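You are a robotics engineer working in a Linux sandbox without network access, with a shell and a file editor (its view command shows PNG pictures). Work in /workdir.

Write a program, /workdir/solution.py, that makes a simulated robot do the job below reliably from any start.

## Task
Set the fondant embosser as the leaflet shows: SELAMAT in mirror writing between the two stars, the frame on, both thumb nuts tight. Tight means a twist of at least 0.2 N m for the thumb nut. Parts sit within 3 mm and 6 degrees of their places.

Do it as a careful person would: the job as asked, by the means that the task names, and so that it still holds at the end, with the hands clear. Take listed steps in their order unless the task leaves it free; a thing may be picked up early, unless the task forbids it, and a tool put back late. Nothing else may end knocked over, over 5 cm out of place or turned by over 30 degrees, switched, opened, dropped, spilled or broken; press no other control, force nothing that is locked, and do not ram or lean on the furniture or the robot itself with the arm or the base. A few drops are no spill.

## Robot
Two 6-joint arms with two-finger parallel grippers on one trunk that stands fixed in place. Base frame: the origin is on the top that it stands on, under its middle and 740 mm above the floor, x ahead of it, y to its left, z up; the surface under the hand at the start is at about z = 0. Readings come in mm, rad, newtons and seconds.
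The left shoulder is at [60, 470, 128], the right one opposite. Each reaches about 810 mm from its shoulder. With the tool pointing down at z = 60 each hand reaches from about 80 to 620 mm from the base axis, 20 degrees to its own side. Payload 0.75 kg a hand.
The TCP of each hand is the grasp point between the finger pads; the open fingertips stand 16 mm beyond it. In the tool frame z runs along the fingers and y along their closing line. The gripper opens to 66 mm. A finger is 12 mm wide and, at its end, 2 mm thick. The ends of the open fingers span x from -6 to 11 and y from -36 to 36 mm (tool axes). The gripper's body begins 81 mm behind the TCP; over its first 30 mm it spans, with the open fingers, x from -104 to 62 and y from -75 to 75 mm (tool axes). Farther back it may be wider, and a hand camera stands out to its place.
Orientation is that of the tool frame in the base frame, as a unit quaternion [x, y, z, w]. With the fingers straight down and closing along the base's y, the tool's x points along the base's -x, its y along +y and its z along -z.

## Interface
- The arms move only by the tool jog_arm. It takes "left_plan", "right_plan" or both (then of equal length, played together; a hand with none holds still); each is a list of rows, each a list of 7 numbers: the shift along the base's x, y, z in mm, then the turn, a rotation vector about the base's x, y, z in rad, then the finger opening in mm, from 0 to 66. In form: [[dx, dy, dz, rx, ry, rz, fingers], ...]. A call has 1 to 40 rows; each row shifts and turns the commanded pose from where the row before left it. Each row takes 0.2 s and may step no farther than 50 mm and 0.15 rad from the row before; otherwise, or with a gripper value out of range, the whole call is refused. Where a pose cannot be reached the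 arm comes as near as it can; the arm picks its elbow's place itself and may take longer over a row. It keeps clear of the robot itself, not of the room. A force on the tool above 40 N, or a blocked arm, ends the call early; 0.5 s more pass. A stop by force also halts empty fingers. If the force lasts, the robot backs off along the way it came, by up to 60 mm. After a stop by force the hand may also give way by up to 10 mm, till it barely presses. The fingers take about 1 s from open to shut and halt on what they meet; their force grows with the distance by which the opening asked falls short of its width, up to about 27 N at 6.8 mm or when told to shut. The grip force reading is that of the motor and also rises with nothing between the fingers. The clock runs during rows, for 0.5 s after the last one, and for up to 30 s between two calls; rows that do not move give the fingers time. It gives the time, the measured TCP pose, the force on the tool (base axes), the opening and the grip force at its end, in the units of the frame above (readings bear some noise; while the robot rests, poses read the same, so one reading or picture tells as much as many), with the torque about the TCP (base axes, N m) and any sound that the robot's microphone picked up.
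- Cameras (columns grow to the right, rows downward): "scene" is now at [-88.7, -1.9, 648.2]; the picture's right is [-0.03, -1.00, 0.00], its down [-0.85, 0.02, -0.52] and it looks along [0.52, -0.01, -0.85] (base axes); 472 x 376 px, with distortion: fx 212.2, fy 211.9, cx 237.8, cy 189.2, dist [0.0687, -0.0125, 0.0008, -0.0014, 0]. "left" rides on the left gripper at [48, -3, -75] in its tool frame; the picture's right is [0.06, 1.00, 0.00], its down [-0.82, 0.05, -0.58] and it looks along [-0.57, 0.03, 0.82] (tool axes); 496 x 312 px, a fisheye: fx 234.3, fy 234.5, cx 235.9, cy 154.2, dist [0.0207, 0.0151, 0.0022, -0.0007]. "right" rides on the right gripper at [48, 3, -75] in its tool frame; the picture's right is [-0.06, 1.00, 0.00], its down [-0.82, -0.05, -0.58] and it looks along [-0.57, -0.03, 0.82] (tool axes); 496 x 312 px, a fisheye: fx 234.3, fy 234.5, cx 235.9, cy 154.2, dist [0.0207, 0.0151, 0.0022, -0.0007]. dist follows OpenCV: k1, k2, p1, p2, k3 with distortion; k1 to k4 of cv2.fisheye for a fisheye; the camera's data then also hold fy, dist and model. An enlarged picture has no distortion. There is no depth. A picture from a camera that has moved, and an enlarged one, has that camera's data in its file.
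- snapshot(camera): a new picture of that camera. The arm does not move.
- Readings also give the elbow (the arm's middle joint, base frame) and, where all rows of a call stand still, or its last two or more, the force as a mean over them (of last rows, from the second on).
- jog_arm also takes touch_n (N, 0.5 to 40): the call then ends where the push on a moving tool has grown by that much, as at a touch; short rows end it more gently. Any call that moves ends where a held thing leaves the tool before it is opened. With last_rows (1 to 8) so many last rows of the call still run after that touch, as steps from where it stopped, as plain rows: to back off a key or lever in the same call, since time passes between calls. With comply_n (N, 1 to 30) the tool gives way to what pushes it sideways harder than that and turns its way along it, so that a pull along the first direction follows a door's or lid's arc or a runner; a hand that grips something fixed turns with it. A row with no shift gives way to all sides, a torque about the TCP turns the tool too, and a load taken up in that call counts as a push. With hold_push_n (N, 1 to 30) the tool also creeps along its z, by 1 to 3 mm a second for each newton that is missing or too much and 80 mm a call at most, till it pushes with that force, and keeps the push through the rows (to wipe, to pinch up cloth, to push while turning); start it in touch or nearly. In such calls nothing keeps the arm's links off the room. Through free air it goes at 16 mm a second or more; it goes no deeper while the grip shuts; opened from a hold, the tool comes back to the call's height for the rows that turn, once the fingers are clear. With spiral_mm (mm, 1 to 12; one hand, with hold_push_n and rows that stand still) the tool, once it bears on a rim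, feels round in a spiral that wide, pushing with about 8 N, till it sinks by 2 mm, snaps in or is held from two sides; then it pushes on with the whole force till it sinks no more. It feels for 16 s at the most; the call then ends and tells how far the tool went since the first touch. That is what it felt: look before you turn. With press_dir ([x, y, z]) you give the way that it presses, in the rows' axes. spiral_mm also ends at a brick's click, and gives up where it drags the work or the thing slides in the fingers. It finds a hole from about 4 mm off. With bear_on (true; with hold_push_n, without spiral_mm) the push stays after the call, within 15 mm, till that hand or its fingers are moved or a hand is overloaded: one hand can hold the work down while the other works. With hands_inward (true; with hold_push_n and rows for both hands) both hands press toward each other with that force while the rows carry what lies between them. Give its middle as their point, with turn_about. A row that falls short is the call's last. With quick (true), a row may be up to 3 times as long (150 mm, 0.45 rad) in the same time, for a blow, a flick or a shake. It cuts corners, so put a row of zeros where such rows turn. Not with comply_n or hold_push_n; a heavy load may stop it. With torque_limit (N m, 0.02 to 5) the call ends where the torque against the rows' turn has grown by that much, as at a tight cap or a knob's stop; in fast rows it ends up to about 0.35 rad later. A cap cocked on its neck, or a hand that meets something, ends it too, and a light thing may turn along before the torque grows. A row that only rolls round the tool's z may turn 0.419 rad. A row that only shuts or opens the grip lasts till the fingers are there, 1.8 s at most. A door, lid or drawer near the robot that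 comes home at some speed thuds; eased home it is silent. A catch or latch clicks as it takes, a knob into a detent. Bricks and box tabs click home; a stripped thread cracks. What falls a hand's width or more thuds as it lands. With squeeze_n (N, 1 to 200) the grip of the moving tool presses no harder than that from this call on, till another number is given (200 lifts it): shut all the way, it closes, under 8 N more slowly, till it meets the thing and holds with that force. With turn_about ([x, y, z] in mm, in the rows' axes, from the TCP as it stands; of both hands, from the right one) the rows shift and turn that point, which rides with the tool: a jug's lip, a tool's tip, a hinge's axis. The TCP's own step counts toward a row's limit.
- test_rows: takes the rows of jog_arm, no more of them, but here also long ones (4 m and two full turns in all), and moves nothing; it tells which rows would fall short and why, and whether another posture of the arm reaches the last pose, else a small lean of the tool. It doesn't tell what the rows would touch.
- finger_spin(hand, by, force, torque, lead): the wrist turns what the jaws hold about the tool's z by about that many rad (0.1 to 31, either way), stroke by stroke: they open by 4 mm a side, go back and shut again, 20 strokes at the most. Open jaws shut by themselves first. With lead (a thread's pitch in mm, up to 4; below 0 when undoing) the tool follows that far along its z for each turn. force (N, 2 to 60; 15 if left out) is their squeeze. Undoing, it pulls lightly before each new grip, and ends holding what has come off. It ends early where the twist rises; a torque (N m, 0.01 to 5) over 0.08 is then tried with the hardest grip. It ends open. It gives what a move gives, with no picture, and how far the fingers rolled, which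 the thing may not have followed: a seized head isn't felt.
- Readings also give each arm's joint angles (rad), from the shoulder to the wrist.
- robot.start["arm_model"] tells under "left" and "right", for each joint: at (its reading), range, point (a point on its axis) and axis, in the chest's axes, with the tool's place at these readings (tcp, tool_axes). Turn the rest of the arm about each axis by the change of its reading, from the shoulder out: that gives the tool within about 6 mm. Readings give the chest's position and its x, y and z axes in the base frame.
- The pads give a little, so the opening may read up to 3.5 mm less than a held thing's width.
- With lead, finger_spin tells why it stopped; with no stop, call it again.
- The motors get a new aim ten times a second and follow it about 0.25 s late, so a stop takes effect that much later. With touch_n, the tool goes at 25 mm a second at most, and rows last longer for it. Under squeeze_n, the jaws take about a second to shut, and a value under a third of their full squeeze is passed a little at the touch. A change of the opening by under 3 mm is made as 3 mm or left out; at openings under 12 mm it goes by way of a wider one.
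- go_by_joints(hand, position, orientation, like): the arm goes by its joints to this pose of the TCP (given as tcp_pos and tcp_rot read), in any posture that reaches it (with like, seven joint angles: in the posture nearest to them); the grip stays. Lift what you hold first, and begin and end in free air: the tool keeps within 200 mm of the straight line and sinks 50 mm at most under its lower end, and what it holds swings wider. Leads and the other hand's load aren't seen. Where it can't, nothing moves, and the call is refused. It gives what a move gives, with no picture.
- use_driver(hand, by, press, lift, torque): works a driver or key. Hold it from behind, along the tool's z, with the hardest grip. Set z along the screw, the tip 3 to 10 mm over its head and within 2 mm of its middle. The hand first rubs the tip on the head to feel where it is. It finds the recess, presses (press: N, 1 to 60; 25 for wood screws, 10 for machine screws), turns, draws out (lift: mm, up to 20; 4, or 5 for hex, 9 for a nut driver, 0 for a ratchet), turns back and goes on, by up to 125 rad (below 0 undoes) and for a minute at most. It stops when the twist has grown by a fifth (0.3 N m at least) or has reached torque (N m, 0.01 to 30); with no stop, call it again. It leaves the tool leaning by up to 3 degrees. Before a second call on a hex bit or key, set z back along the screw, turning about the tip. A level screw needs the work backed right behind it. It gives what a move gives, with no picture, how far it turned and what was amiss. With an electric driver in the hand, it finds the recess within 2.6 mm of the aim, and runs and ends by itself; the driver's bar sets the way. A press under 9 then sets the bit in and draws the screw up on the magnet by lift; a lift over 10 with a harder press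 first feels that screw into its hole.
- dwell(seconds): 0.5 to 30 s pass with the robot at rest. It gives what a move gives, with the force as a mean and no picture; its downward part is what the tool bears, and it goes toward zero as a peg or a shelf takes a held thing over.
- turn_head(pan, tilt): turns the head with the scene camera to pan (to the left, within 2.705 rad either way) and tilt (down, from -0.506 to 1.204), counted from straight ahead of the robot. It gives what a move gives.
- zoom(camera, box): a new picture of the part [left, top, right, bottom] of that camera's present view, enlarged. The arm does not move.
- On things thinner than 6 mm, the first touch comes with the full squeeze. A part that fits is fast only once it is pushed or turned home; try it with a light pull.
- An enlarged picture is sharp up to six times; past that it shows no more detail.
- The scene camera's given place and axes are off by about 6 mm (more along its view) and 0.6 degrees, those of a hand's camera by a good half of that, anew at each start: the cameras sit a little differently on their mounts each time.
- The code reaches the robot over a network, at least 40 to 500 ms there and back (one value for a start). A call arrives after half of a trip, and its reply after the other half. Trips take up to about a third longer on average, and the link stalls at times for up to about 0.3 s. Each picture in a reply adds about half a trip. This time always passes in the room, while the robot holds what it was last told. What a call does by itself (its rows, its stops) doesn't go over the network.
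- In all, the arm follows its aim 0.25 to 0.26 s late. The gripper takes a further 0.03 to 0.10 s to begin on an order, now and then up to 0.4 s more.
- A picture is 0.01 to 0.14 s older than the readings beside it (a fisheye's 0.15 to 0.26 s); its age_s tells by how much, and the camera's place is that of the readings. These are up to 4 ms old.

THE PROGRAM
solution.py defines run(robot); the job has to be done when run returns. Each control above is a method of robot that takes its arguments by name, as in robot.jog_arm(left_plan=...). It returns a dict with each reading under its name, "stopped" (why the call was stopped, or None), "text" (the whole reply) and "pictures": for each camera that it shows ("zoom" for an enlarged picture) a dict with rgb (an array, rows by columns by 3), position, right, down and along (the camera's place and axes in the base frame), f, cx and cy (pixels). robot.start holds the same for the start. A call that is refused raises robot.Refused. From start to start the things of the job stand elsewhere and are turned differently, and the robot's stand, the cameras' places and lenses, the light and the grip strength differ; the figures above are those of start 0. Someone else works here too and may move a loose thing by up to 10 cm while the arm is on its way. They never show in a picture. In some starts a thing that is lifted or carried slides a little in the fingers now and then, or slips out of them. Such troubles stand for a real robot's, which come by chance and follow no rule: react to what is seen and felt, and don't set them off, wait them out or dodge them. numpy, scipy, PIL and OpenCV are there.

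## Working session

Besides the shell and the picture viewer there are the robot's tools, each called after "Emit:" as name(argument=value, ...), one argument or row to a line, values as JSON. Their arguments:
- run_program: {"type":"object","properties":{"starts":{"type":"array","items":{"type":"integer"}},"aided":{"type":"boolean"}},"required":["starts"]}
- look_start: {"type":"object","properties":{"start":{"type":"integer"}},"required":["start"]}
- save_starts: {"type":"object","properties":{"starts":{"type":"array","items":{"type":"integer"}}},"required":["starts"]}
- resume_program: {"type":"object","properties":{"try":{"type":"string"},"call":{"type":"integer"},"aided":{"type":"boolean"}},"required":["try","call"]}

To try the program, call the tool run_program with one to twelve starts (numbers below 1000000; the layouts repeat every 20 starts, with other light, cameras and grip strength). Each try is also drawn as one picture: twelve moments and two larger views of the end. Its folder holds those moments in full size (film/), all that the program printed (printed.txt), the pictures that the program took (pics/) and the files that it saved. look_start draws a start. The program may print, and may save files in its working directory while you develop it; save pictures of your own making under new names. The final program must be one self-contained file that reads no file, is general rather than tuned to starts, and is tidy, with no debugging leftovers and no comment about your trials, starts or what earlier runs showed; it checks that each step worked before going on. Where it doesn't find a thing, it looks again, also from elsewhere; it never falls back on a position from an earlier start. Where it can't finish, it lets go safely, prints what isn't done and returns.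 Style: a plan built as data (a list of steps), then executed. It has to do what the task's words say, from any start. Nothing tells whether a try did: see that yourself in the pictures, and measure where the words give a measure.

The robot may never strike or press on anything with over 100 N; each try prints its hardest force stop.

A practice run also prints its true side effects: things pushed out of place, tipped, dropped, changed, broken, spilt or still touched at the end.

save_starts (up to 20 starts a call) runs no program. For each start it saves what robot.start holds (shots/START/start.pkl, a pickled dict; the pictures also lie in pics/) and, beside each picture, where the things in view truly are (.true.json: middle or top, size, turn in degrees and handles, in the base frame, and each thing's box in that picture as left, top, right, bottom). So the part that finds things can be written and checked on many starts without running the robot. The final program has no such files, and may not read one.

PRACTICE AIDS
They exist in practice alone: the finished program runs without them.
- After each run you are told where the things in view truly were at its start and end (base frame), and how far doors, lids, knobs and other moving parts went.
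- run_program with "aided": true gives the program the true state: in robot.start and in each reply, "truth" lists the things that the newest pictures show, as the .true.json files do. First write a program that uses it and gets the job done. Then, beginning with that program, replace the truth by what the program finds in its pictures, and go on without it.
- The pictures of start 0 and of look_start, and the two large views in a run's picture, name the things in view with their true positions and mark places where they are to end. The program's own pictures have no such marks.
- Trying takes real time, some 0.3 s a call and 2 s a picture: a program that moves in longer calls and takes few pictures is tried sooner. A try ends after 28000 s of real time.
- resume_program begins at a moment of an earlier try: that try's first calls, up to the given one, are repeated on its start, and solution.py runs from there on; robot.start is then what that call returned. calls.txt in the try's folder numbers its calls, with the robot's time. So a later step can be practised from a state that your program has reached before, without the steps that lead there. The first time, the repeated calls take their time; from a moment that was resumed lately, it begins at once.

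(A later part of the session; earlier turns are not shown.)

```bash
cd /workdir && cat src/d_arm.py src/e_world.py
```

```text
# ---------------------------------------------------------------- an arm with soft joints and untrue readings

JOINTS = [0, 1, 3, 4, 5, 6]
SHOULDER, ELBOW, WRIST, ROLL = 1, 2, 4, 5
PLAY = np.array([2.3, 0, 5, 1.1, 2.3, 2.2]) / 1000
SCATTER = np.array([1.5, 2.5, 3.5, 1.8, 2.5, 2.2]) / 1000
SAG = np.r_[0, 0, -7, 0, 0, 0, 4.6e-5, 2.5e-5, 4.5e-5, np.zeros(6)]
SAG_COV = np.diag(np.square(np.r_[2, 2, 5, 0.02, 0.02, 0.01, 5e-6, 5e-6, 5e-6, SCATTER]))
FAULT_COV = np.diag(np.square([6, 6, 2] + [0.04] * 6 + [1.5] * 3 + [0.007] * 3))
WOBBLE = spread(0.7, 0.7, 0.005, 0.005)
WIDE_BOX = [106, 50, 366, 230]


class Trouble(Exception):
    """A step did not go as planned."""


class Arm:
    """Moves one hand and keeps track of where it truly is.

    Each joint comes to rest short of its aim, so the aim is given a lead. The lead is learnt on the way; it is made
    of an offset of the commanded pose, the sag of shoulder and elbow, friction, and a rest that changes with posture.
    The readings are off by a fault: a shift of the base, an offset of each joint, a shift and turn of the tool.
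    The fault is learnt from sights of the bed.
    """

    def __init__(self, robot, side):
        start = robot.start
        model = start["arm_model"][side]
        chest = pose(np.array(start["chest axes"]).T, start["chest position"])
        self.robot, self.side, self.lens = robot, side, start["pictures"][side]
        self.zero, self.limits = np.array(model["at"])[JOINTS], np.array(model["range"])[JOINTS]
        self.pivots = apply(chest, model["point"])[JOINTS]
        self.axes = unit(np.array(model["axis"])[JOINTS] @ chest[:3, :3].T)
        self.end = chest @ pose(Rotation.from_matrix(np.array(model["tool_axes"]).T).as_matrix(), model["tcp"])
        self.handed = np.sign(self.axes[ROLL] @ self.end[:3, 2])
        self.fault, self.fault_cov, self.sights, self.mount = np.zeros(15), FAULT_COV, [], np.eye(4)
        self.read(start)
        self.aim, self.sag, self.sag_cov, self.opening = self.q, SAG, SAG_COV, 66.0
        self.eye, self.mishaps = inv(self.model(self.q)[0]) @ camera_pose(self.lens), []

    # kinematics

    def model(self, q):
        """The tool's pose at these joint angles, and its step for a turn of each joint."""
        R, at, axes, pivots = np.eye(3), np.zeros(3), [], []
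        for axis, pivot, angle in zip(self.axes, self.pivots, q - self.zero):
            axes.append(R @ axis)
            pivots.append(R @ pivot + at)
            R = R @ turn(axis * angle)
            at = pivots[-1] - R @ pivot
        T = pose(R, at) @ self.end
        return T, np.hstack([np.cross(axes, T[:3, 3] - pivots), axes]).T

    def solve(self, T, q):
        for _ in range(25):
            here, moves = self.model(q)
            change = np.linalg.lstsq(moves, step_between(here, T), rcond=None)[0]
            q = q + change / max(1, np.abs(change).max() / 0.5)
            if np.abs(change).max() < 1e-5:
                return q
        return None

    def tool_at(self, q):
        T = self.model(q + self.fault[3:9])[0] @ pose(turn(self.fault[12:]), self.fault[9:12])
        return moved(T, self.fault[:3])

    @property
    def tool(self):
        return self.tool_at(self.q)

    def joints_for(self, T, near=None):
        """The joint readings at which the tool truly has this pose, or None if it is out of reach."""
        T = moved(T, -self.fault[:3]) @ inv(pose(turn(self.fault[12:]), self.fault[9:12]))
        if near is None:
            out, now = T[:3, 3] - 200 * T[:3, 2] - self.pivots[0], self.pivots[4] - self.pivots[0]
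            near = np.array([self.zero[0] + self.axes[0, 2] * wrap(np.arctan2(*out[1::-1]) - np.arctan2(*now[1::-1])),
                             0.2, 1.25, 0, 1.7, 0])
            near[5] = yaw_of(inv(self.model(near)[0]) @ T)
        q = self.solve(T, near)
        if q is None:
            return None
        q = wrap(q - self.fault[3:9])
        if self.leeway(q) < -0.04 or q[ELBOW] < 0.25 or q[WRIST] < 0.15:
            return None
        return np.clip(q, *(self.limits + (0.04, -0.04)).T)

    def leeway(self, q):
        return min((q - self.limits[:, 0]).min(), (self.limits[:, 1] - q).min())

    def foot_gap(self, q, points):
        """How far these points of the hand keep from the arm's own foot and column."""
        points = apply(self.model(q)[0], points)
        return np.min(np.linalg.norm((points - self.pivots[0])[:, :2], axis=1) - np.where(points[:, 2] < 80, 128, 42))

    # learning the fault

    def fault_moves(self, q):
        T, moves = self.model(q + self.fault[3:9])
        return np.hstack([np.eye(6)[:, :3], moves, np.kron(np.eye(2), T[:3, :3])])

    def doubt(self, point):
        """How far a thing at this point may seem to be off, seen from the hand."""
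        moves = self.fault_moves(self.q)
        return carried(2 * (moves @ self.fault_cov @ moves.T + WOBBLE), point - self.tool[:3, 3])

    def learn(self, fit, true_pose):
        lever = self.tool[:3, 3] - fit.pose[:3, 3]
        seen_from = true_pose @ inv(fit.pose) @ self.tool
        self.sights = [s for s in self.sights if np.abs(s[0] - self.q).max() > 0.06]
        self.sights.append((self.q, seen_from, np.linalg.inv(carried(fit.cov, lever) + WOBBLE)))
        for _ in range(3):
            known = np.linalg.inv(FAULT_COV)
            pull = -known @ self.fault
            for q, tool, weight in self.sights:
                moves = self.fault_moves(q)
                known = known + moves.T @ weight @ moves
                pull = pull + moves.T @ weight @ step_between(self.tool_at(q), tool)
            self.fault_cov = np.linalg.inv(known)
            self.fault = self.fault + self.fault_cov @ pull

    # looking

    def look(self, points=None):
        """An enlarged picture of the points, or else of all round the fingertips."""
        box = WIDE_BOX
        if points is not None:
            box = zoom_box(self.lens, apply(inv(self.tool @ self.mount @ self.eye), points), 110)
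        picture = self.robot.zoom(camera=self.side, box=box)["pictures"]["zoom"]
        return View(picture, self.tool @ self.mount @ inv(self.model(self.q)[0]) @ camera_pose(picture))

    def fingers(self):
        return [apply(self.tool, finger) for finger in finger_points(self.width + 1.5, (-1, 16, 40, 70))]

    def find_fingertips(self, view):
        """Tells from the fingertips in the picture how the camera sits on the hand."""
        fit = view.fit(fingertip_shape(self.width), self.tool, spread(3, 3.5, 0.004, 0.005))
        note("tips", self.side, fit.share, step_between(self.tool, fit.pose))  # DBG
        if fit.share > 0.7:
            self.mount = inv(fit.pose) @ self.tool @ self.mount
        return fit.share > 0.7

    # moving

    def read(self, reply):
        q = np.array(reply[f"{self.side}_joint angles"])[JOINTS]
        T, moves = self.model(q)
        self.q = q + np.linalg.pinv(moves[:3]) @ (reply[f"{self.side}_tcp_pos"] - T[:3, 3])
        self.width, self.twist = reply[f"{self.side}_gripper_width"], -T[:3, 2] @ reply[f"{self.side}_wrist_torque"]

    def order(self, control, **arguments):
        """Calls a control that moves the hand. After a stop the aim is no longer where it was sent."""
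        reply = getattr(self.robot, control)(**arguments)
        self.read(reply)
        if reply["stopped"] or control != "jog_arm":
            self.aim, self.sag, self.sag_cov = self.q, np.r_[np.zeros(6), self.sag[6:]], SAG_COV
        return reply

    def send(self, aims, rest=2):
        rows, last = [], self.model(self.aim)[0]
        for T in (self.model(q)[0] for q in aims):
            step, last = step_between(last, T), T
            parts = 1 + int(max(norm(step[:3]) / 48, norm(step[3:]) / 0.145))
            rows += [[*(step / parts).tolist(), self.opening]] * parts
        rows += [[0.0] * 6 + [self.opening]] * rest
        self.aim = aims[-1] if len(aims) else self.aim
        for first in range(0, len(rows), 40):
            reply = self.order("jog_arm", **{f"{self.side}_plan": rows[first:first + 40]})
            if reply["stopped"]:
                raise Trouble(f"the {self.side} arm stopped: {reply['stopped']}")

    def lead_terms(self, q, way):
        """How each unknown adds to the lead of joints that have come to q this way (1 or -1 for each)."""
        T, moves = self.model(q)
        lever = moves[2] - 100 * np.cross(moves[3:].T, T[:3, 2])[:, 2]
        offset = np.linalg.pinv(moves)
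        return np.c_[offset[:, :3], offset[:, 3:] @ T[:3, :3], np.diag(lever)[:, 1:3],
                     np.diag(way * np.abs(lever))[:, SHOULDER], np.eye(6)]

    def follow(self, path, free=True):
        """Takes the joints along the path. In free air, where they come to rest tells more about their lead."""
        kept = np.r_[np.ones(9), np.full(6, np.exp(-0.1 - norm(path[-1] - self.q) / 0.5))]
        self.sag, self.sag_cov = kept * self.sag, np.outer(kept, kept) * self.sag_cov + (1 - kept ** 2) * SAG_COV
        before = self.q  # DBG
        mark, lead, way, aims = self.q, self.aim - self.q, np.zeros(6), []
        for q in path:
            going = np.abs(q - mark) > 0.0003
            way, mark = np.where(going, np.sign(q - mark), way), np.where(going, q, mark)
            aims.append(q + np.where(way != 0, self.lead_terms(q, way) @ self.sag + way * PLAY, lead))
        if len(aims) == 1:
            aims = [self.aim + part * (aims[0] - self.aim) for part in (0.55, 0.85, 1)]
        self.send(aims)
        record("move", self.side, before, path[-1], way, self.aim, self.q, self.sag, len(path), free)  # DBG
        if free and norm(step_between(self.tool, self.tool_at(path[-1])) * (1, 1, 1, 150, 150, 150)) > 25:
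            raise Trouble(f"the {self.side} arm fell short of its place")
        if free:
            terms = self.lead_terms(path[-1], way)[way != 0]
            doubt = terms @ self.sag_cov @ terms.T + np.diag(SCATTER[way != 0] ** 2)
            gain = self.sag_cov @ terms.T @ np.linalg.inv(doubt)
            self.sag = self.sag + gain @ (path[-1] - self.q)[way != 0]
            self.sag_cov = self.sag_cov - gain @ terms @ self.sag_cov

    def line(self, start, T, stride):
        """Joint angles that take the tool from the start angles to the pose, or near it, in a straight line."""
        near = start if np.abs(step_between(self.tool_at(start), T)[3:]).max() < 0.5 else None
        for _ in range(12):
            goal = self.joints_for(T, near)
            if goal is not None:
                break
            T = moved(T, 4 * unit((self.pivots[0] - T[:3, 3]) * (1, 1, 0)))
        else:
            raise Trouble(f"the {self.side} arm can't reach its place")
        origin = self.tool_at(start)[:3, 3]
        count = 1 + int(1.5 * max(norm(T[:3, 3] - origin) / stride, np.abs(goal - start).max() / 0.16))
        path = []
        for t in (0.5 - 0.5 * np.cos(np.pi * (k + 1) / count) for k in range(count)):
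            blend = start + t * (goal - start)
            q = self.joints_for(pose(self.tool_at(blend)[:3, :3], origin + t * (T[:3, 3] - origin)), blend)
            path.append(blend if q is None else q)
        return path

    def goto(self, *poses, stride=40, free=True):
        path = [self.q]
        for T in poses:
            path += self.line(path[-1], T, stride)
        self.follow(path[1:], free)

    def settle(self, goal, part, slack, above=0.0, tries=7):
        """Nudges the part (a pose in the tool's axes) to where the shoulder alone would lower it onto the goal.

        A joint that moves lands a little off, so only those are moved that gain more than they scatter.
        The slack is what is good enough: sideways, in height, in tilt and in yaw.
        """
        weights = 1 / np.array(slack)[[0, 0, 1, 2, 2, 3]]
        for attempt in range(tries):
            here = self.tool @ part
            moves = self.model(self.q + self.fault[3:9])[1]
            moves[:3] += np.cross(moves[3:].T, here[:3, 3] - self.tool[:3, 3]).T
            miss, options = step_between(here, goal), []
            for chosen in itertools.product((0, 1), repeat=5):
                used = np.insert(chosen, SHOULDER, 1).astype(bool)
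                A = weights[:, None] * moves * used
                change = np.linalg.lstsq(A, weights * miss, rcond=None)[0] * used
                left = norm(weights * miss - A @ change)
                options.append((left ** 2 + 0.5 * np.sum(np.delete(A * SCATTER, SHOULDER, 1) ** 2), left, change))
            change = np.zeros(6) if options[0][1] < 1 else min(options[1:], key=lambda option: option[0])[2]
            change[SHOULDER] = 0
            rise = miss[2] + above - moves[2] @ change
            if abs(rise) > slack[1] * (1 + attempt / 4):
                change[SHOULDER] = rise / moves[2, SHOULDER]
            if not change.any():
                break
            self.follow([self.q + change])
        note("  settle", attempt, options[0][1], step_between(self.tool @ part, goal))  # DBG

    def lower(self, depth):
        """Lowers the tool with the shoulder alone; what it meets on the way is pressed only lightly."""
        change = np.eye(6)[SHOULDER] * -depth / self.model(self.q)[1][2, SHOULDER]
        count = 3 + int(abs(depth) / 3)
        self.follow([self.q + change * (k + 1) / count for k in range(count)], free=False)

    def touch_down(self):
        plan = [[0.0, 0.0, -8.0, 0.0, 0.0, 0.0, self.opening]] * 20
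        self.order("jog_arm", **{f"{self.side}_plan": plan}, touch_n=15)

    def wiggle_to(self, T, radius=1.4):
        """Goes slowly to the pose in small circles, so that the load doesn't stay caught on an edge."""
        path = np.array(self.line(self.q, T, 0.6))
        levers = np.linalg.norm(self.model(self.q)[1][:2, [0, WRIST]], axis=0)
        angles = np.arange(len(path) - 3)[:, None] - (0, np.pi / 2)
        path[:-3, [0, WRIST]] += radius * np.sin(angles) / levers
        self.follow(path, free=False)

    def relax(self):
        """Takes friction's part out of the shoulder's lead, so that the arm won't creep while the wrist rolls."""
        aim = self.aim.copy()
        aim[SHOULDER] = self.q[SHOULDER] + self.lead_terms(self.q, np.zeros(6))[SHOULDER] @ self.sag
        self.send([aim], rest=0)

    @property
    def rolled(self):
        """The angle that the wrist is sent to, counted the way that a nut in the fingers tightens."""
        return self.handed * self.aim[ROLL]

    def roll(self, angle, rows=14, rest=0, **limits):
        """Rolls the wrist alone to this angle, and tells whether a rising twist stopped it."""
        axis, change = self.model(self.aim)[0][:3, 2], angle - self.rolled
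        self.aim = self.aim + self.handed * change * np.eye(6)[ROLL]
        plan = [[0.0, 0.0, 0.0, *(axis * change / rows).tolist(), self.opening]] * rows
        plan += [[0.0] * 6 + [self.opening]] * rest
        reply = self.order("jog_arm", **{f"{self.side}_plan": plan}, **limits)
        note("  roll", self.rolled, self.tool[:3, 3], self.width, reply[f"{self.side}_finger_force"], self.twist, [(t["centre"], t["yaw"]) for t in reply.get("truth", []) if "nut" in t["name"] and norm(t["centre"] - self.tool[:3, 3]) < 50])  # DBG
< truncated lines 293-327 >
..._LEVEL, 14, 4,
                  (0.5, 1.5, 0.008, 0.003))
NUT_SEATS = [Seat(f"the {side} thumb nut", "nut", flat(0, y, NUT_LEVEL), STUD_TOP - NUT_LEVEL, 14, 12,
                  (0.5, 1.5, 0.015, 0.1)) for side, y in (("left", STUD_Y), ("right", -STUD_Y))]
SEATS = [*TILE_SEATS, FRAME_SEAT, *NUT_SEATS]


class Thing:
    """A tile (its kind is its glyph, or "?" while that can't be read), the frame or a nut."""

    def __init__(self, kind, T, doubt=SURE):
        self.kind, self.pose, self.doubt = kind, T, doubt

    @property
    def shape(self):
        return SHAPES[self.kind]

    @property
    def blocks(self):
        return [(self.pose, box) for box in (self.shape.boxes if self.kind == "frame" else [self.shape.bounds])]


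def twins(kind):
    """The turns that leave a part looking the same."""
    count = 12 if kind == "nut" else 2 if kind in ("S", "*", "?", "frame") else 1
    return [flat(0, 0, 0, 2 * np.pi * k / count) for k in range(count)]


def offset_from(goal, thing):
    """The step from the goal to the thing, leaving out turns that make no difference."""
    step = min((step_between(goal @ twin, thing.pose) for twin in twins(thing.kind)), key=lambda s: norm(s[3:]))
    return step * (1, 1, 1, 1, 1, thing.kind != "nut")


class World:
    def __init__(self):
        self.bed = self.board = self.leaflet = None
        self.things = []

    def level(self, x, y):
        """The height of what lies under this place."""
        return BOARD_TOP * (box_gap(apply(inv(self.board), (x, y, 1)), BOARD) < 0) + PLATE_TOP * self.over_bed(x, y)

    def over_bed(self, x, y, margin=0):
        return box_gap(apply(inv(self.bed), (x, y, BOARD_TOP + 1)), SHAPES["bed"].bounds) < margin

    def lacking(self):
        """How many parts of each kind are yet to be found; a tile that can't be read stands for any."""
        lack = collections.Counter(seat.kind for seat in SEATS)
        lack.subtract(thing.kind for thing in self.things)
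        lack["?"] += sum(lack[glyph] for glyph in GLYPHS)
        return lack

    def rename(self, thing, glyph):
        """If that makes one too many of the glyph, another tile was misread from afar."""
        thing.kind = glyph
        for other in self.things:
            if other is not thing and other.kind == glyph and other.doubt is not SURE and self.lacking()[glyph] < 0:
                other.kind = "?"

    def at_seat(self, seat):
        """The part that sits in the seat, if it is the right one. A nut may be anywhere on its stud."""
        for thing in (thing for thing in self.things if thing.kind == seat.kind and thing.doubt is SURE):
            off = offset_from(self.bed @ seat.pose, thing)
            if norm(off[:2]) < 2.5 and off[2] < (10 if seat.kind == "nut" else 2.2) and norm(off[3:]) < 0.09:
                return thing
        return None

    def seated(self):
        return [thing for thing in map(self.at_seat, SEATS) if thing is not None]

    def move_bed(self, T):
        """The bed lies loose; what sits on it goes with it."""
        bed = flat(*T[:2, 3], BOARD_TOP, yaw_of(T))
        for thing in self.seated():
            thing.pose = bed @ inv(self.bed) @ thing.pose
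        self.bed = bed

    def bed_now(self):
        """The bed's shape with as much of the assembly as is on it, and the parts that this shape includes."""
        tiles, frame = [self.at_seat(seat) for seat in TILE_SEATS], self.at_seat(FRAME_SEAT)
        if not all(tiles):
            return SHAPES["bed"], []
        return (SHAPES["clamped bed"], tiles + [frame]) if frame else (SHAPES["set bed"], tiles)

    def next_part(self, seat):
        """The part to be dealt with next for this seat: one astray on the bed, one that fits, or one yet unread."""
        seated, goal = self.seated(), self.bed @ seat.pose
        loose = sorted((t for t in self.things if t not in seated),
                       key=lambda t: (t.kind != "frame", norm(t.pose[:3, 3] - goal[:3, 3])))
        astray = [t for t in loose if self.over_bed(*t.pose[:2, 3], 5)]
        return next(iter(astray + [t for t in loose if t.kind == seat.kind] + [t for t in loose if t.kind == "?"]), None)

    def clamped(self, thing):
        """Whether a part that comes later in the assembly holds this one down."""
        later = {"nut": [], "frame": NUT_SEATS}.get(thing.kind, [FRAME_SEAT])
        return any(map(self.at_seat, later)) and self.over_bed(*thing.pose[:2, 3]) and thing.pose[2, 3] < 38

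    def fallen(self, thing):
        """The pose of a thing that has fallen back onto its lowest face."""
        T = thing.pose
        axis = np.abs(T[2, :3]).argmax()
        up = T[:3, axis] * np.sign(T[2, axis])
        T = moved(T, np.r_[0, 0, 0, np.cross(up, Z)])
        return raised(T, self.level(*T[:2, 3]) - apply(T, corners(thing.shape.bounds))[:, 2].min())

    def resting(self, shape, T, eye):
        """The pose shifted along the line of sight from the eye, to the farthest place where there is room for it."""
        shifts = np.arange(-40, 70, 0.5)[:, None] * unit(eye - T[:3, 3])
        points = apply(T, shape.edges[::2, :3]) + shifts[:, None]
        gaps = np.min([box_gap(apply(inv(place), points), box).min(1) for place, box in self.obstacles()], 0)
        return moved(T, shifts[np.argmax(gaps > -2)] + 2.2 * unit(eye - T[:3, 3]))

    def covers(self, thing):
        """What may hide a part of the thing."""
        return self.blocks(thing) + [(self.bed, box) for box in SHAPES["bed"].boxes[1:]]

    def blocks(self, *but):
        return [block for thing in self.things if thing not in but for block in thing.blocks]

    def obstacles(self, but=None):
        studs = [((-4, y - 4, 0), (4, y + 4, STUD_TOP)) for y in (-STUD_Y, STUD_Y)]
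        fixed = [(np.eye(4), box) for box in [TABLE, *TRUNK]] + [(self.board, box) for box in [BOARD, *RESTS]]
        fixed += [(self.bed, box) for box in [SHAPES["bed"].bounds, *studs]]
        return fixed + [(self.leaflet, LEAFLET)] * (self.leaflet is not None) + self.blocks(but)

    def free_spots(self, but, arms):
        """Level places with room round them: two that all the arms reach well, and one near each arm."""
        if but.kind == "frame":
            return [apply(self.board, np.mean(FRAME_REST, 0)) + 5 * Z]
        grid = np.array([(x, y, self.level(x, y) + 6) for x in range(120, 440, 10) for y in range(-300, 301, 10)])
        blocks = [(np.eye(4), TRUNK[1]), (self.board, FRAME_REST), (self.bed, SHAPES["bed"].bounds), *self.blocks(but)]
        room = np.min([box_gap(apply(inv(T), grid), box) for T, box in blocks], 0)
        rim = np.abs(apply(inv(self.board), grid)[:, :2]) - BOARD[1][:2]
        comfort = np.minimum(np.minimum(room, np.abs(rim.max(1)) + 6), 42) - 8 * (grid[:, 2] < BOARD_TOP)
        reach = [np.linalg.norm(grid[:, :2] - arm.pivots[0][:2], axis=1) for arm in arms]
        strains = [np.maximum(np.max(reach, 0) - 500, 0) / 4] * 2 + [np.abs(r - 380) / 10 for r in reach]
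        spots = []
        for strain in strains:
            best = np.argmax(comfort - strain)
            if comfort[best] > 20:
                spots.append(grid[best] - 6 * Z)
            comfort[np.linalg.norm(grid - grid[best], axis=1) < 35] = 0
        return spots


# ---------------------------------------------------------------- how to hold a part, and by which way to bring it

Grasp = collections.namedtuple("Grasp", "pose width cost")
Leg = collections.namedtuple("Leg", "arm grasp end last")

DOWN = np.diag([-1.0, 1, -1])
HAND = np.array(list(itertools.product((-104, -50, 0, 62), (-75, -38, 0, 38, 75), (-81, -111, -150))), float)
SPARE_OPENING, CLEAR_HEIGHT = 12, 90


def grasps_of(kind):
    """Each grasp leans about the closing line; its pose is the tool's in the part's axes. A tile is held by the ends
    of its body, by the ends of its foot, or by its sides."""
    def grasp(yaw, lean, height, beyond, aside, width, cost):
        hand = pose(turn(yaw * Z) @ turn(np.radians(lean) * Y) @ DOWN, height * Z)
        return Grasp(hand @ pose(at=(-aside, 0, beyond - 16)), width, cost)

    ends = (np.pi / 2, -np.pi / 2)
    if kind == "frame":
        return [grasp(yaw, lean, 4.5, 2.7, 3.5, 52, abs(lean) / 8) for yaw in ends for lean in range(-18, 19, 6)]
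    above, below = ([s * lean for lean in leans for s in (-1, 1)] for leans in ((25, 40, 50, 65), (90, 115, 140, 165)))
    if kind == "nut":
        return ([grasp(k * np.pi / 6, 0, 14, 6.5, 0, 27, 0) for k in range(12)]
                + [grasp(k * np.pi / 2, lean, 14, 5, 3, 27, 1) for k in range(4) for lean in above + below])
    return ([grasp(yaw, lean, 14, 6, 2.5, 26, abs(lean) / 8) for yaw in ends for lean in (0, -10, 10)]
            + [grasp(yaw, lean, 15, 4.5, 3, 26, 1) for yaw in ends for lean in above]
            + [grasp(yaw, lean, 17, 4, 3, 26, 1.5) for yaw in ends for lean in (-90, 90)]
            + [grasp(yaw, lean, 3, 4.5, 3, 34, 1.5) for yaw in ends for lean in below]
            + [grasp(yaw, lean, 12, 4.5, 3, 20, 3) for yaw in (0, np.pi) for lean in (0, *above, *below)])


def gap_to(obstacles, points):
    return min(box_gap(apply(inv(T), points), box).min() for T, box in obstacles)


def aloft(tool):
    """The pose straight above, at which the hand and its load clear all that lies on the table."""
    return raised(tool, max(25, CLEAR_HEIGHT - tool[2, 3], 75 - apply(tool, HAND)[:, 2].min()))


def way_out(tool):
    """The steepest direction in which the open fingers leave what lies between them."""
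    return unit(Z - tool[2, 1] * tool[:3, 1])


def strain_of(arm, grasp, T, obstacles):
    """How awkward it is to hold a part in this pose, the more so if that went wrong before; None if the arm can't."""
    tool = T @ grasp.pose
    tilt = np.arccos(np.clip(-tool[2, 2], -1, 1))
    if tilt > 0.9 or norm((tool[:3, 3] - 200 * tool[:3, 2] - arm.pivots[0])[:2]) > 620:
        return None
    hand = gap_to(obstacles, apply(tool, HAND))
    q = arm.joints_for(tool) if hand > 10 else None
    above = None if q is None else arm.joints_for(aloft(tool), q)
    if above is None:
        return None
    elbow, wrist = np.minimum(q, above)[[ELBOW, WRIST]]
    if elbow < 0.55 or wrist < 0.35 or min(arm.leeway(q), arm.leeway(above)) < 0.15:
        return None
    fingers = np.vstack(finger_points(grasp.width) + finger_points(grasp.width + SPARE_OPENING))
    gap = gap_to(obstacles, np.vstack([apply(tool, fingers) + out * way_out(tool) for out in (0, 10, 20)]))
    foot = arm.foot_gap(q, np.vstack([HAND, fingers]))
    if gap < -0.5 or foot < -12:
        return None
    mishaps = sum(norm(step_between(tool, other) / (30, 30, 150, 0.2, 0.2, 0.2)) < 1 for other in arm.mishaps)
    return (2 * tilt + max(0, 3 - gap) + max(0, 35 - hand) / 8 + 8 * max(0, 0.85 - elbow) + 4 * max(0, 0.6 - wrist)
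            + 3 * max(0, abs(q[ROLL]) - 2.5) + max(0, 10 - foot) / 2 + 3 * mishaps)


def rests_of(kind, spots):
    """The poses in which a part may be put down on the way: upright or, but for the frame, on one of its sides."""
    if kind == "frame":
        return [flat(*spot, yaw) for spot in spots for yaw in (0, np.pi)]
    half_width = SHAPES[kind].bounds[1][1]
    stances = [np.eye(4)] + [pose(turn(s * np.pi / 2 * X), (0, 12 * s, half_width)) for s in (-1, 1)]
    return [flat(*spot, k * np.pi / 4) @ stance for stance in stances for spot in spots for k in range(8)]


def tipped(rest, grasp, kind, angle):
    """The rest pose tipped about the closing line, onto an edge from which the part falls back by itself."""
    T = moved(rest, np.r_[0, 0, 0, angle * (rest @ grasp.pose)[:3, 1]])
    bounds = corners(SHAPES[kind].bounds)
    return raised(T, apply(rest, bounds)[:, 2].min() - apply(T, bounds)[:, 2].min())


def first_leg(world, arms, thing, goal):
    """The first leg of the easiest way that takes the thing to the goal, or with no goal, to stand upright.
    None if there is no way."""
    obstacles, grasps = world.obstacles(thing), grasps_of(thing.kind)
    holds = [(arm, k) for arm in arms for k in range(len(grasps))]
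    rests = rests_of(thing.kind, world.free_spots(thing, arms))

    def swing(end):
        return norm(step_between(thing.pose, end)[3:]) * (10 if thing.kind == "frame" else 0.1)

    def blindness(grasp, end):
        """The hand's camera should look toward the bed's middle, so that much of the bed shows."""
        inward = (world.bed - end)[:2, 3]
        return (norm(inward) + inward @ (end @ grasp.pose)[:2, 0]) / 92

    def strains(T):
        found = {(arm, k): strain_of(arm, grasps[k], T, obstacles) for arm, k in holds}
        return {hold: strain + grasps[hold[1]].cost for hold, strain in found.items() if strain is not None}

    @functools.cache
    def putting(hold, index):
        arm, grasp, rest = hold[0], grasps[hold[1]], rests[index]
        upright = rest[2, 2] > 0.9 and grasp.width == 26
        angles = (0, -0.2, 0.2, -0.36, 0.36) if upright and grasp.pose[2, 2] > -0.9 else (0,)
        ends = [(tipped(rest, grasp, thing.kind, angle), 4 * abs(angle)) for angle in angles]
        found = [(strain_of(arm, grasp, end, obstacles), extra + swing(end), end) for end, extra in ends]
        return min(((s + extra, end) for s, extra, end in found if s is not None), key=lambda f: f[0], default=None)

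    taking = functools.cache(lambda index: strains(rests[index]))
    finishes = []
    for end in [] if goal is None else [goal @ twin for twin in twins(thing.kind)]:
        finishes += [(hold, strain + swing(end) + blindness(grasps[hold[1]], end), end)
                     for hold, strain in strains(end).items() if grasps[hold[1]].pose[2, 2] < -0.95 and grasps[hold[1]].width > 20]
    reached, ways = {hold: (strain, None) for hold, strain in strains(thing.pose).items()}, []
    for _ in range(4):
        ways += [(reached[hold][0] + strain, reached[hold][1] or Leg(hold[0], grasps[hold[1]], end, True))
                 for hold, strain, end in finishes if hold in reached]
        if ways:
            return min(ways, key=lambda way: way[0])[1]
        further = dict(reached)
        for index, rest in enumerate(rests):
            puts = [(hold, cost, leg, putting(hold, index)) for hold, (cost, leg) in reached.items()]
            puts = [(cost + put[0] + 10, leg or Leg(hold[0], grasps[hold[1]], put[1], False))
                    for hold, cost, leg, put in puts if put]
            if puts:
                cost, leg = min(puts, key=lambda put: put[0])
                if goal is None and rest[2, 2] > 0.9:
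                    ways.append((cost, leg))
                for hold, strain in taking(index).items():
                    if hold not in further or cost + strain < further[hold][0]:
                        further[hold] = cost + strain, leg
        reached = further
    return None
```

```bash
cd /workdir && cat src/f_survey.py
```

```text
# ---------------------------------------------------------------- finding the parts

FIELD = [(x, y, z) for x, half in ((30, 360), (130, 590), (600, 590)) for y in (-half, half) for z in (0, 40)]
MIDDLE = (325, 0)
PLATE = ((-27, -155, PLATE_TOP), (27, 155, 45))
BEHIND_TRUNK = ((-60, -50, 0), (45, 50, 20))

# The ways in which a part may lie, each a tilt and a spin in degrees: upright, on a face, or leaning on something.
STANCES = [[(0, 0)], [(90, 0), (180, 0)], list(itertools.product(range(15, 180, 15), range(0, 180, 15)))]


def largest_patch(mask):
    count, labels, stats, _ = cv2.connectedComponentsWithStats(mask.astype(np.uint8))
    return np.argwhere(labels == 1 + stats[1:, 4].argmax())[:, ::-1] if count > 1 else np.zeros((0, 2), int)


def along_sight(view, T, length):
    """The covariance of a pose whose distance from the camera may be off by this length."""
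    ray = np.r_[length * unit(T[:3, 3] - view.camera[:3, 3]), 0, 0, 0]
    return np.outer(ray, ray)


class Surveyor:
    def __init__(self, robot, world):
        self.robot, self.world, self.correction = robot, world, np.eye(4)

    def survey(self):
        """Finds everything anew with the scene camera."""
        if self.world.board is None:
            self.robot.turn_head(pan=0.0, tilt=1.0)
        self.read_scene(self.panorama())

    def read_scene(self, view):
        world = self.world
        if world.board is None:
            self.find_board(view)
        self.find_bed(view)
        self.take_in_wood(view)
        self.find_leaflet(view)
        known, world.things = {seat.name: world.at_seat(seat) for seat in SEATS}, []
        self.find_frame(view, known[FRAME_SEAT.name])
        for seat in (*NUT_SEATS, *TILE_SEATS):
            self.check_seat(view, seat, known[seat.name])
        self.search(view, 0.72)

    def panorama(self):
        """One large picture of the field, put together from enlarged ones."""
        lens = self.robot.snapshot(camera="scene")["pictures"]["scene"]
        points, f = apply(inv(camera_pose(lens)), FIELD), 1300
        left, top, right, bottom = zoom_box(lens, points, 0)
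        outline = f * points[:, :2] / points[:, 2:]
        origin, size = outline.min(0), np.ptp(outline, axis=0).astype(int).tolist()
        rgb = np.zeros((size[1], size[0], 3), np.uint8)
        for y in np.linspace(top, bottom - 63, 2 + (bottom - top - 64) // 58).astype(int).tolist():
            for x in np.linspace(left, right - 79, 2 + (right - left - 80) // 74).astype(int).tolist():
                part = self.robot.zoom(camera="scene", box=[x, y, x + 79, y + 63])["pictures"]["zoom"]
                scale = f / part["f"]
                warp = np.c_[scale * np.eye(2), -scale * np.array([part["cx"], part["cy"]]) - origin]
                cv2.warpAffine(part["rgb"], warp, size, rgb, cv2.INTER_LINEAR, cv2.BORDER_TRANSPARENT)
        picture = {"rgb": rgb, "f": f, "cx": -origin[0], "cy": -origin[1]}
        record("pano", {**part, **picture, "rgb": cv2.imencode(".png", rgb)[1]}, self.correction, self.world.board, self.world.bed, [(t.kind, t.pose, t.doubt is SURE) for t in self.world.things], SPY[0].truth)  # DBG
        return View(picture, self.correction @ camera_pose(lens))

    def take_in_wood(self, view):
        """Other colours are told from that of the board."""
        wood = view.region(self.world.board, BOARD) & (self.marked(view).covered == 0)
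        if wood.any():
            view.wood = np.median(view.image[wood][::7], 0)

    def marked(self, view):
        """The view with all that is known marked in it. On the bed's plate, only paleness tells nothing."""
        def hulls(blocks):
            return [apply(T, corners(np.add(box, [[-2], [2]]))) for T, box in blocks if T is not None]

        world = self.world
        view = view.behind([], hulls([(world.bed, SHAPES["bed"].bounds)]))
        view = view.behind([], [apply(world.bed, corners(PLATE))], PALE)
        return view.behind([], hulls([(world.leaflet, SHAPES["leaflet"].bounds), (np.eye(4), BEHIND_TRUNK)]
                                     + world.blocks()))

    # the large things

    def find_flat(self, view, shape, z, cov, depths=(0,)):
        """Seeks a large thing that lies at height z anywhere on the table, first as seen from above."""
        top = view.from_above(z + BOARD_TOP)
        found = [guess for yaw in np.arange(-4, 5) * 0.3
                 for guess in top.guesses(shape, flat(*MIDDLE, z, yaw), spread(70, 0.1, 1e-4, 0.12), 3)]
        fits = [top.fit(shape, T, spread(8, 0.1, 1e-4, 0.03), 2) for _, T in sorted(found, key=lambda f: -f[0])[:8]]
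        starts = [moved(fit.pose, depth * view.camera[:3, 2])
                  for fit in sorted(fits, key=lambda fit: -fit.share)[:3] for depth in depths]
        return max((view.fit(shape, T, cov) for T in starts), key=lambda fit: fit.share)

    def find_board(self, view):
        """The board is known to lie level, so it also tells how the camera truly sits."""
        fit = self.find_flat(view, SHAPES["board"], 0, spread(8, 6, 0.012, 0.01), (-30, -15, 0, 15, 30))
        note("board", fit.share, step_between(np.eye(4), fit.pose))  # DBG
        if fit.share < 0.45:
            raise Trouble("the board is nowhere to be seen")
        self.world.board = flat(*fit.pose[:2, 3], 0, yaw_of(fit.pose))
        self.correction = self.world.board @ inv(fit.pose)
        view.camera = self.correction @ view.camera

    def find_bed(self, view):
        world, (shape, parts), fit = self.world, self.world.bed_now(), None
        if world.bed is not None:
            covers = [block for thing in world.seated() if thing not in parts for block in thing.blocks]
            fit = view.behind(covers).fit(shape, world.bed, spread(4, 0.5, 0.002, 0.03))
        if fit is None or fit.share < 0.5:
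            fit = self.find_flat(view, shape, BOARD_TOP, spread(3, 0.5, 0.002, 0.015))
        note("bed", fit.share, step_between(np.eye(4), fit.pose))  # DBG
        if fit.share < 0.35:
            raise Trouble("the bed is nowhere to be seen")
        world.move_bed(fit.pose)

    def find_leaflet(self, view):
        """The leaflet is the one large white thing off the board; it leans back from its lower edge."""
        self.world.leaflet = None
        top = self.marked(view).from_above(4)
        white = (top.pale > 0.75) & ~top.region(self.world.board, BOARD)
        white = cv2.morphologyEx(white.astype(np.uint8), cv2.MORPH_CLOSE, np.ones((3, 3)))
        patch = largest_patch(cv2.morphologyEx(white, cv2.MORPH_OPEN, np.ones((3, 27))))
        if len(patch) > 500:
            ends = top.on_level(cv2.approxPolyDP(cv2.convexHull(patch), 3, True), 4)
            a, b = min(zip(ends, np.roll(ends, 1, 0)), key=lambda e: (e[0] + e[1])[0] - norm(e[0] - e[1]))
            T = flat(*(a + b) / 2, np.arctan((a - b)[0] / (b - a)[1])) @ pose(turn(0.35 * Y))
            self.world.leaflet = view.fit(SHAPES["leaflet"], T, spread(15, 0.5, 0.01, 0.02)).pose

    def find_frame(self, view, known):
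        """The frame is the one large purple thing. It may lie at any height."""
        leaflet = [apply(T, corners(SHAPES["leaflet"].bounds)) for T in [self.world.leaflet] if T is not None]
        top, fits = view.behind([], leaflet).from_above(30), []
        patch = largest_patch(cv2.erode(np.uint8(top.purple > 0.7), np.ones((3, 3))))
        if len(patch) < 500:
            return
        outline = view.project(top.on_level(cv2.boxPoints(cv2.minAreaRect(patch)), 30))
        for z in (4, 18, 30, 44, 58):
            ring = view.on_level(outline, z)
            length = max(np.diff(ring, axis=0), key=norm)
            T = flat(*ring.mean(0)[:2], z - FRAME_TOP / 2, np.arctan(-length[0] / (length[1] + 1e-9)))
            fits.append(view.fit(SHAPES["frame"], T, spread(4, 6, 0.08, 0.02)))
        fit = max(fits, key=lambda fit: fit.share)
        note("frame", fit.share, step_between(np.eye(4), fit.pose))  # DBG
        frame = Thing("frame", fit.pose, spread(3, 4, 0.04, 0.01))
        same = known and norm(np.diff(view.project(np.array([known.pose[:3, 3], fit.pose[:3, 3]])), axis=0)) < 14
        if fit.share > 0.4:
            self.world.things.append(known if same else frame)

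    # the small things

    def check_seat(self, view, seat, known):
        """A part that a hand has seen seated stays so for as long as this picture agrees."""
        world, goal = self.world, self.world.bed @ seat.pose
        doubt = spread(1, 3 if seat.kind == "nut" else 1, 0.01, 0.015)
        view = view.behind(world.covers(None))
        fit = view.fit(SHAPES[seat.kind], known.pose if known else goal, doubt, 2)
        off = offset_from(goal, Thing(seat.kind, fit.pose))
        if fit.share < 0.5 or norm(off[:2]) > 3 or norm(off[3:]) > 0.09:
            return
        if seat.kind == "nut":
            agrees = view.close_up(fit.pose[:3, 3], 1).explains("nut", fit.pose)[0] > 200
        else:
            agrees = known is not None or view.read_glyph(fit.pose, doubt, 3)[0].kind == seat.kind
        note("  seat", seat.kind, agrees, fit.share, step_between(goal, fit.pose))  # DBG
        if agrees:
            world.things.append(known or Thing(seat.kind, fit.pose, 4 * doubt))

    def search(self, view, least):
        """Adds the tiles and nuts that the view shows with at least this score; of too many, only the best."""
        world = self.world
        for kind in [kind for kind in ("nut", "?") if world.lacking()[kind] > 0]:
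            tried, found = np.zeros((300, 600), np.uint8), []
            for _ in range(world.lacking()[kind] + 3):
                marked = self.marked(view)
                top = marked.from_above(26)
                mask = np.float32(top.amber > 0.6 if kind == "nut" else (top.pale > 0.75) + 2 * (top.purple > 0.6))
                heat = (cv2.GaussianBlur(mask, (0, 0), 5) - 1.2 * cv2.GaussianBlur(mask, (0, 0), 16)) * (tried == 0)
                _, peak, _, pixel = cv2.minMaxLoc(heat)
                if peak < (0.1 if world.lacking()[kind] > 0 else 0.3):
                    break
                cv2.circle(tried, pixel, 8, 1, -1)
                note("  peak", kind, peak, top.on_level(pixel, 26))  # DBG
                score, thing = self.identify(marked, kind, top.on_level(pixel, 26)[0])
                if score > least:
                    thing.pose = world.resting(thing.shape, thing.pose, view.camera[:3, 3])
                    world.things.append(thing)
                    found.append((score, thing))
            for _, thing in sorted(found, key=lambda f: f[0])[:max(0, -world.lacking()[kind])]:
                world.things.remove(thing)

    def identify(self, view, kind, point):
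        """Tries how a tile or nut near this point may lie; gives the way that fits best, and its score."""
        found = []
        dbg = []  # DBG
        middle = view.on_level(view.project(point), self.world.level(*point[:2]) + 14)[0]
        rough, fine = view.close_up(middle, 1), view.close_up(middle, 2)
        for oddness, stances in enumerate(STANCES):
            poses = [flat(*middle, yaw) @ pose(turn(np.radians(tilt) * X)) @ flat(0, 0, -14, np.radians(spin))
                     for tilt, spin in stances if kind != "nut" or spin == 0 for yaw in np.arange(-3.14, 3.13, 0.262)]
            guesses = sorted((rough.explains(kind, T, 11) for T in poses), key=lambda guess: -guess[0])
            starts = []
            for _, T in guesses[:4 + len(guesses) // 20]:
                if all(norm(offset_from(other, Thing(kind, T))[3:]) > 0.2 + 0.1 * oddness for other in starts):
                    starts.append(T)
            found += [self.examine(fine, kind, T, oddness) for T in starts[:10]]
            dbg.append(max(found[-len(starts[:10]):], key=lambda f: f[0])[1].dbg)  # DBG
            score, thing = max(found, key=lambda f: f[0])
            if score > 1.33 and thing.kind != "?":
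                break
        note("  found", thing.kind, float(score), *dbg)  # DBG
        return score, thing

    def examine(self, view, kind, T, oddness):
        """The part that fits best near this pose, and its score."""
        cov = spread(1.5, 1, 0.12 if oddness > 1 else 0.02, 0.12) + along_sight(view, T, 8)
        reading = view.rate(kind, T, cov)
        if kind != "nut":
            reading, clear = view.read_glyph(reading.pose, cov, 3)
            kind = reading.kind if clear and self.world.lacking()[reading.kind] > 0 else "?"
        thing = Thing(kind, reading.pose, spread(3, 3, 0.06, 0.06))
        thing.dbg = (kind, round(np.degrees(tilt_of(thing.pose))), round(reading.score, 2), round(100 * np.diff(getattr(view, "rival", (0, 0)))[0]))  # DBG
        return reading.score - 0.06 * oddness, thing
```

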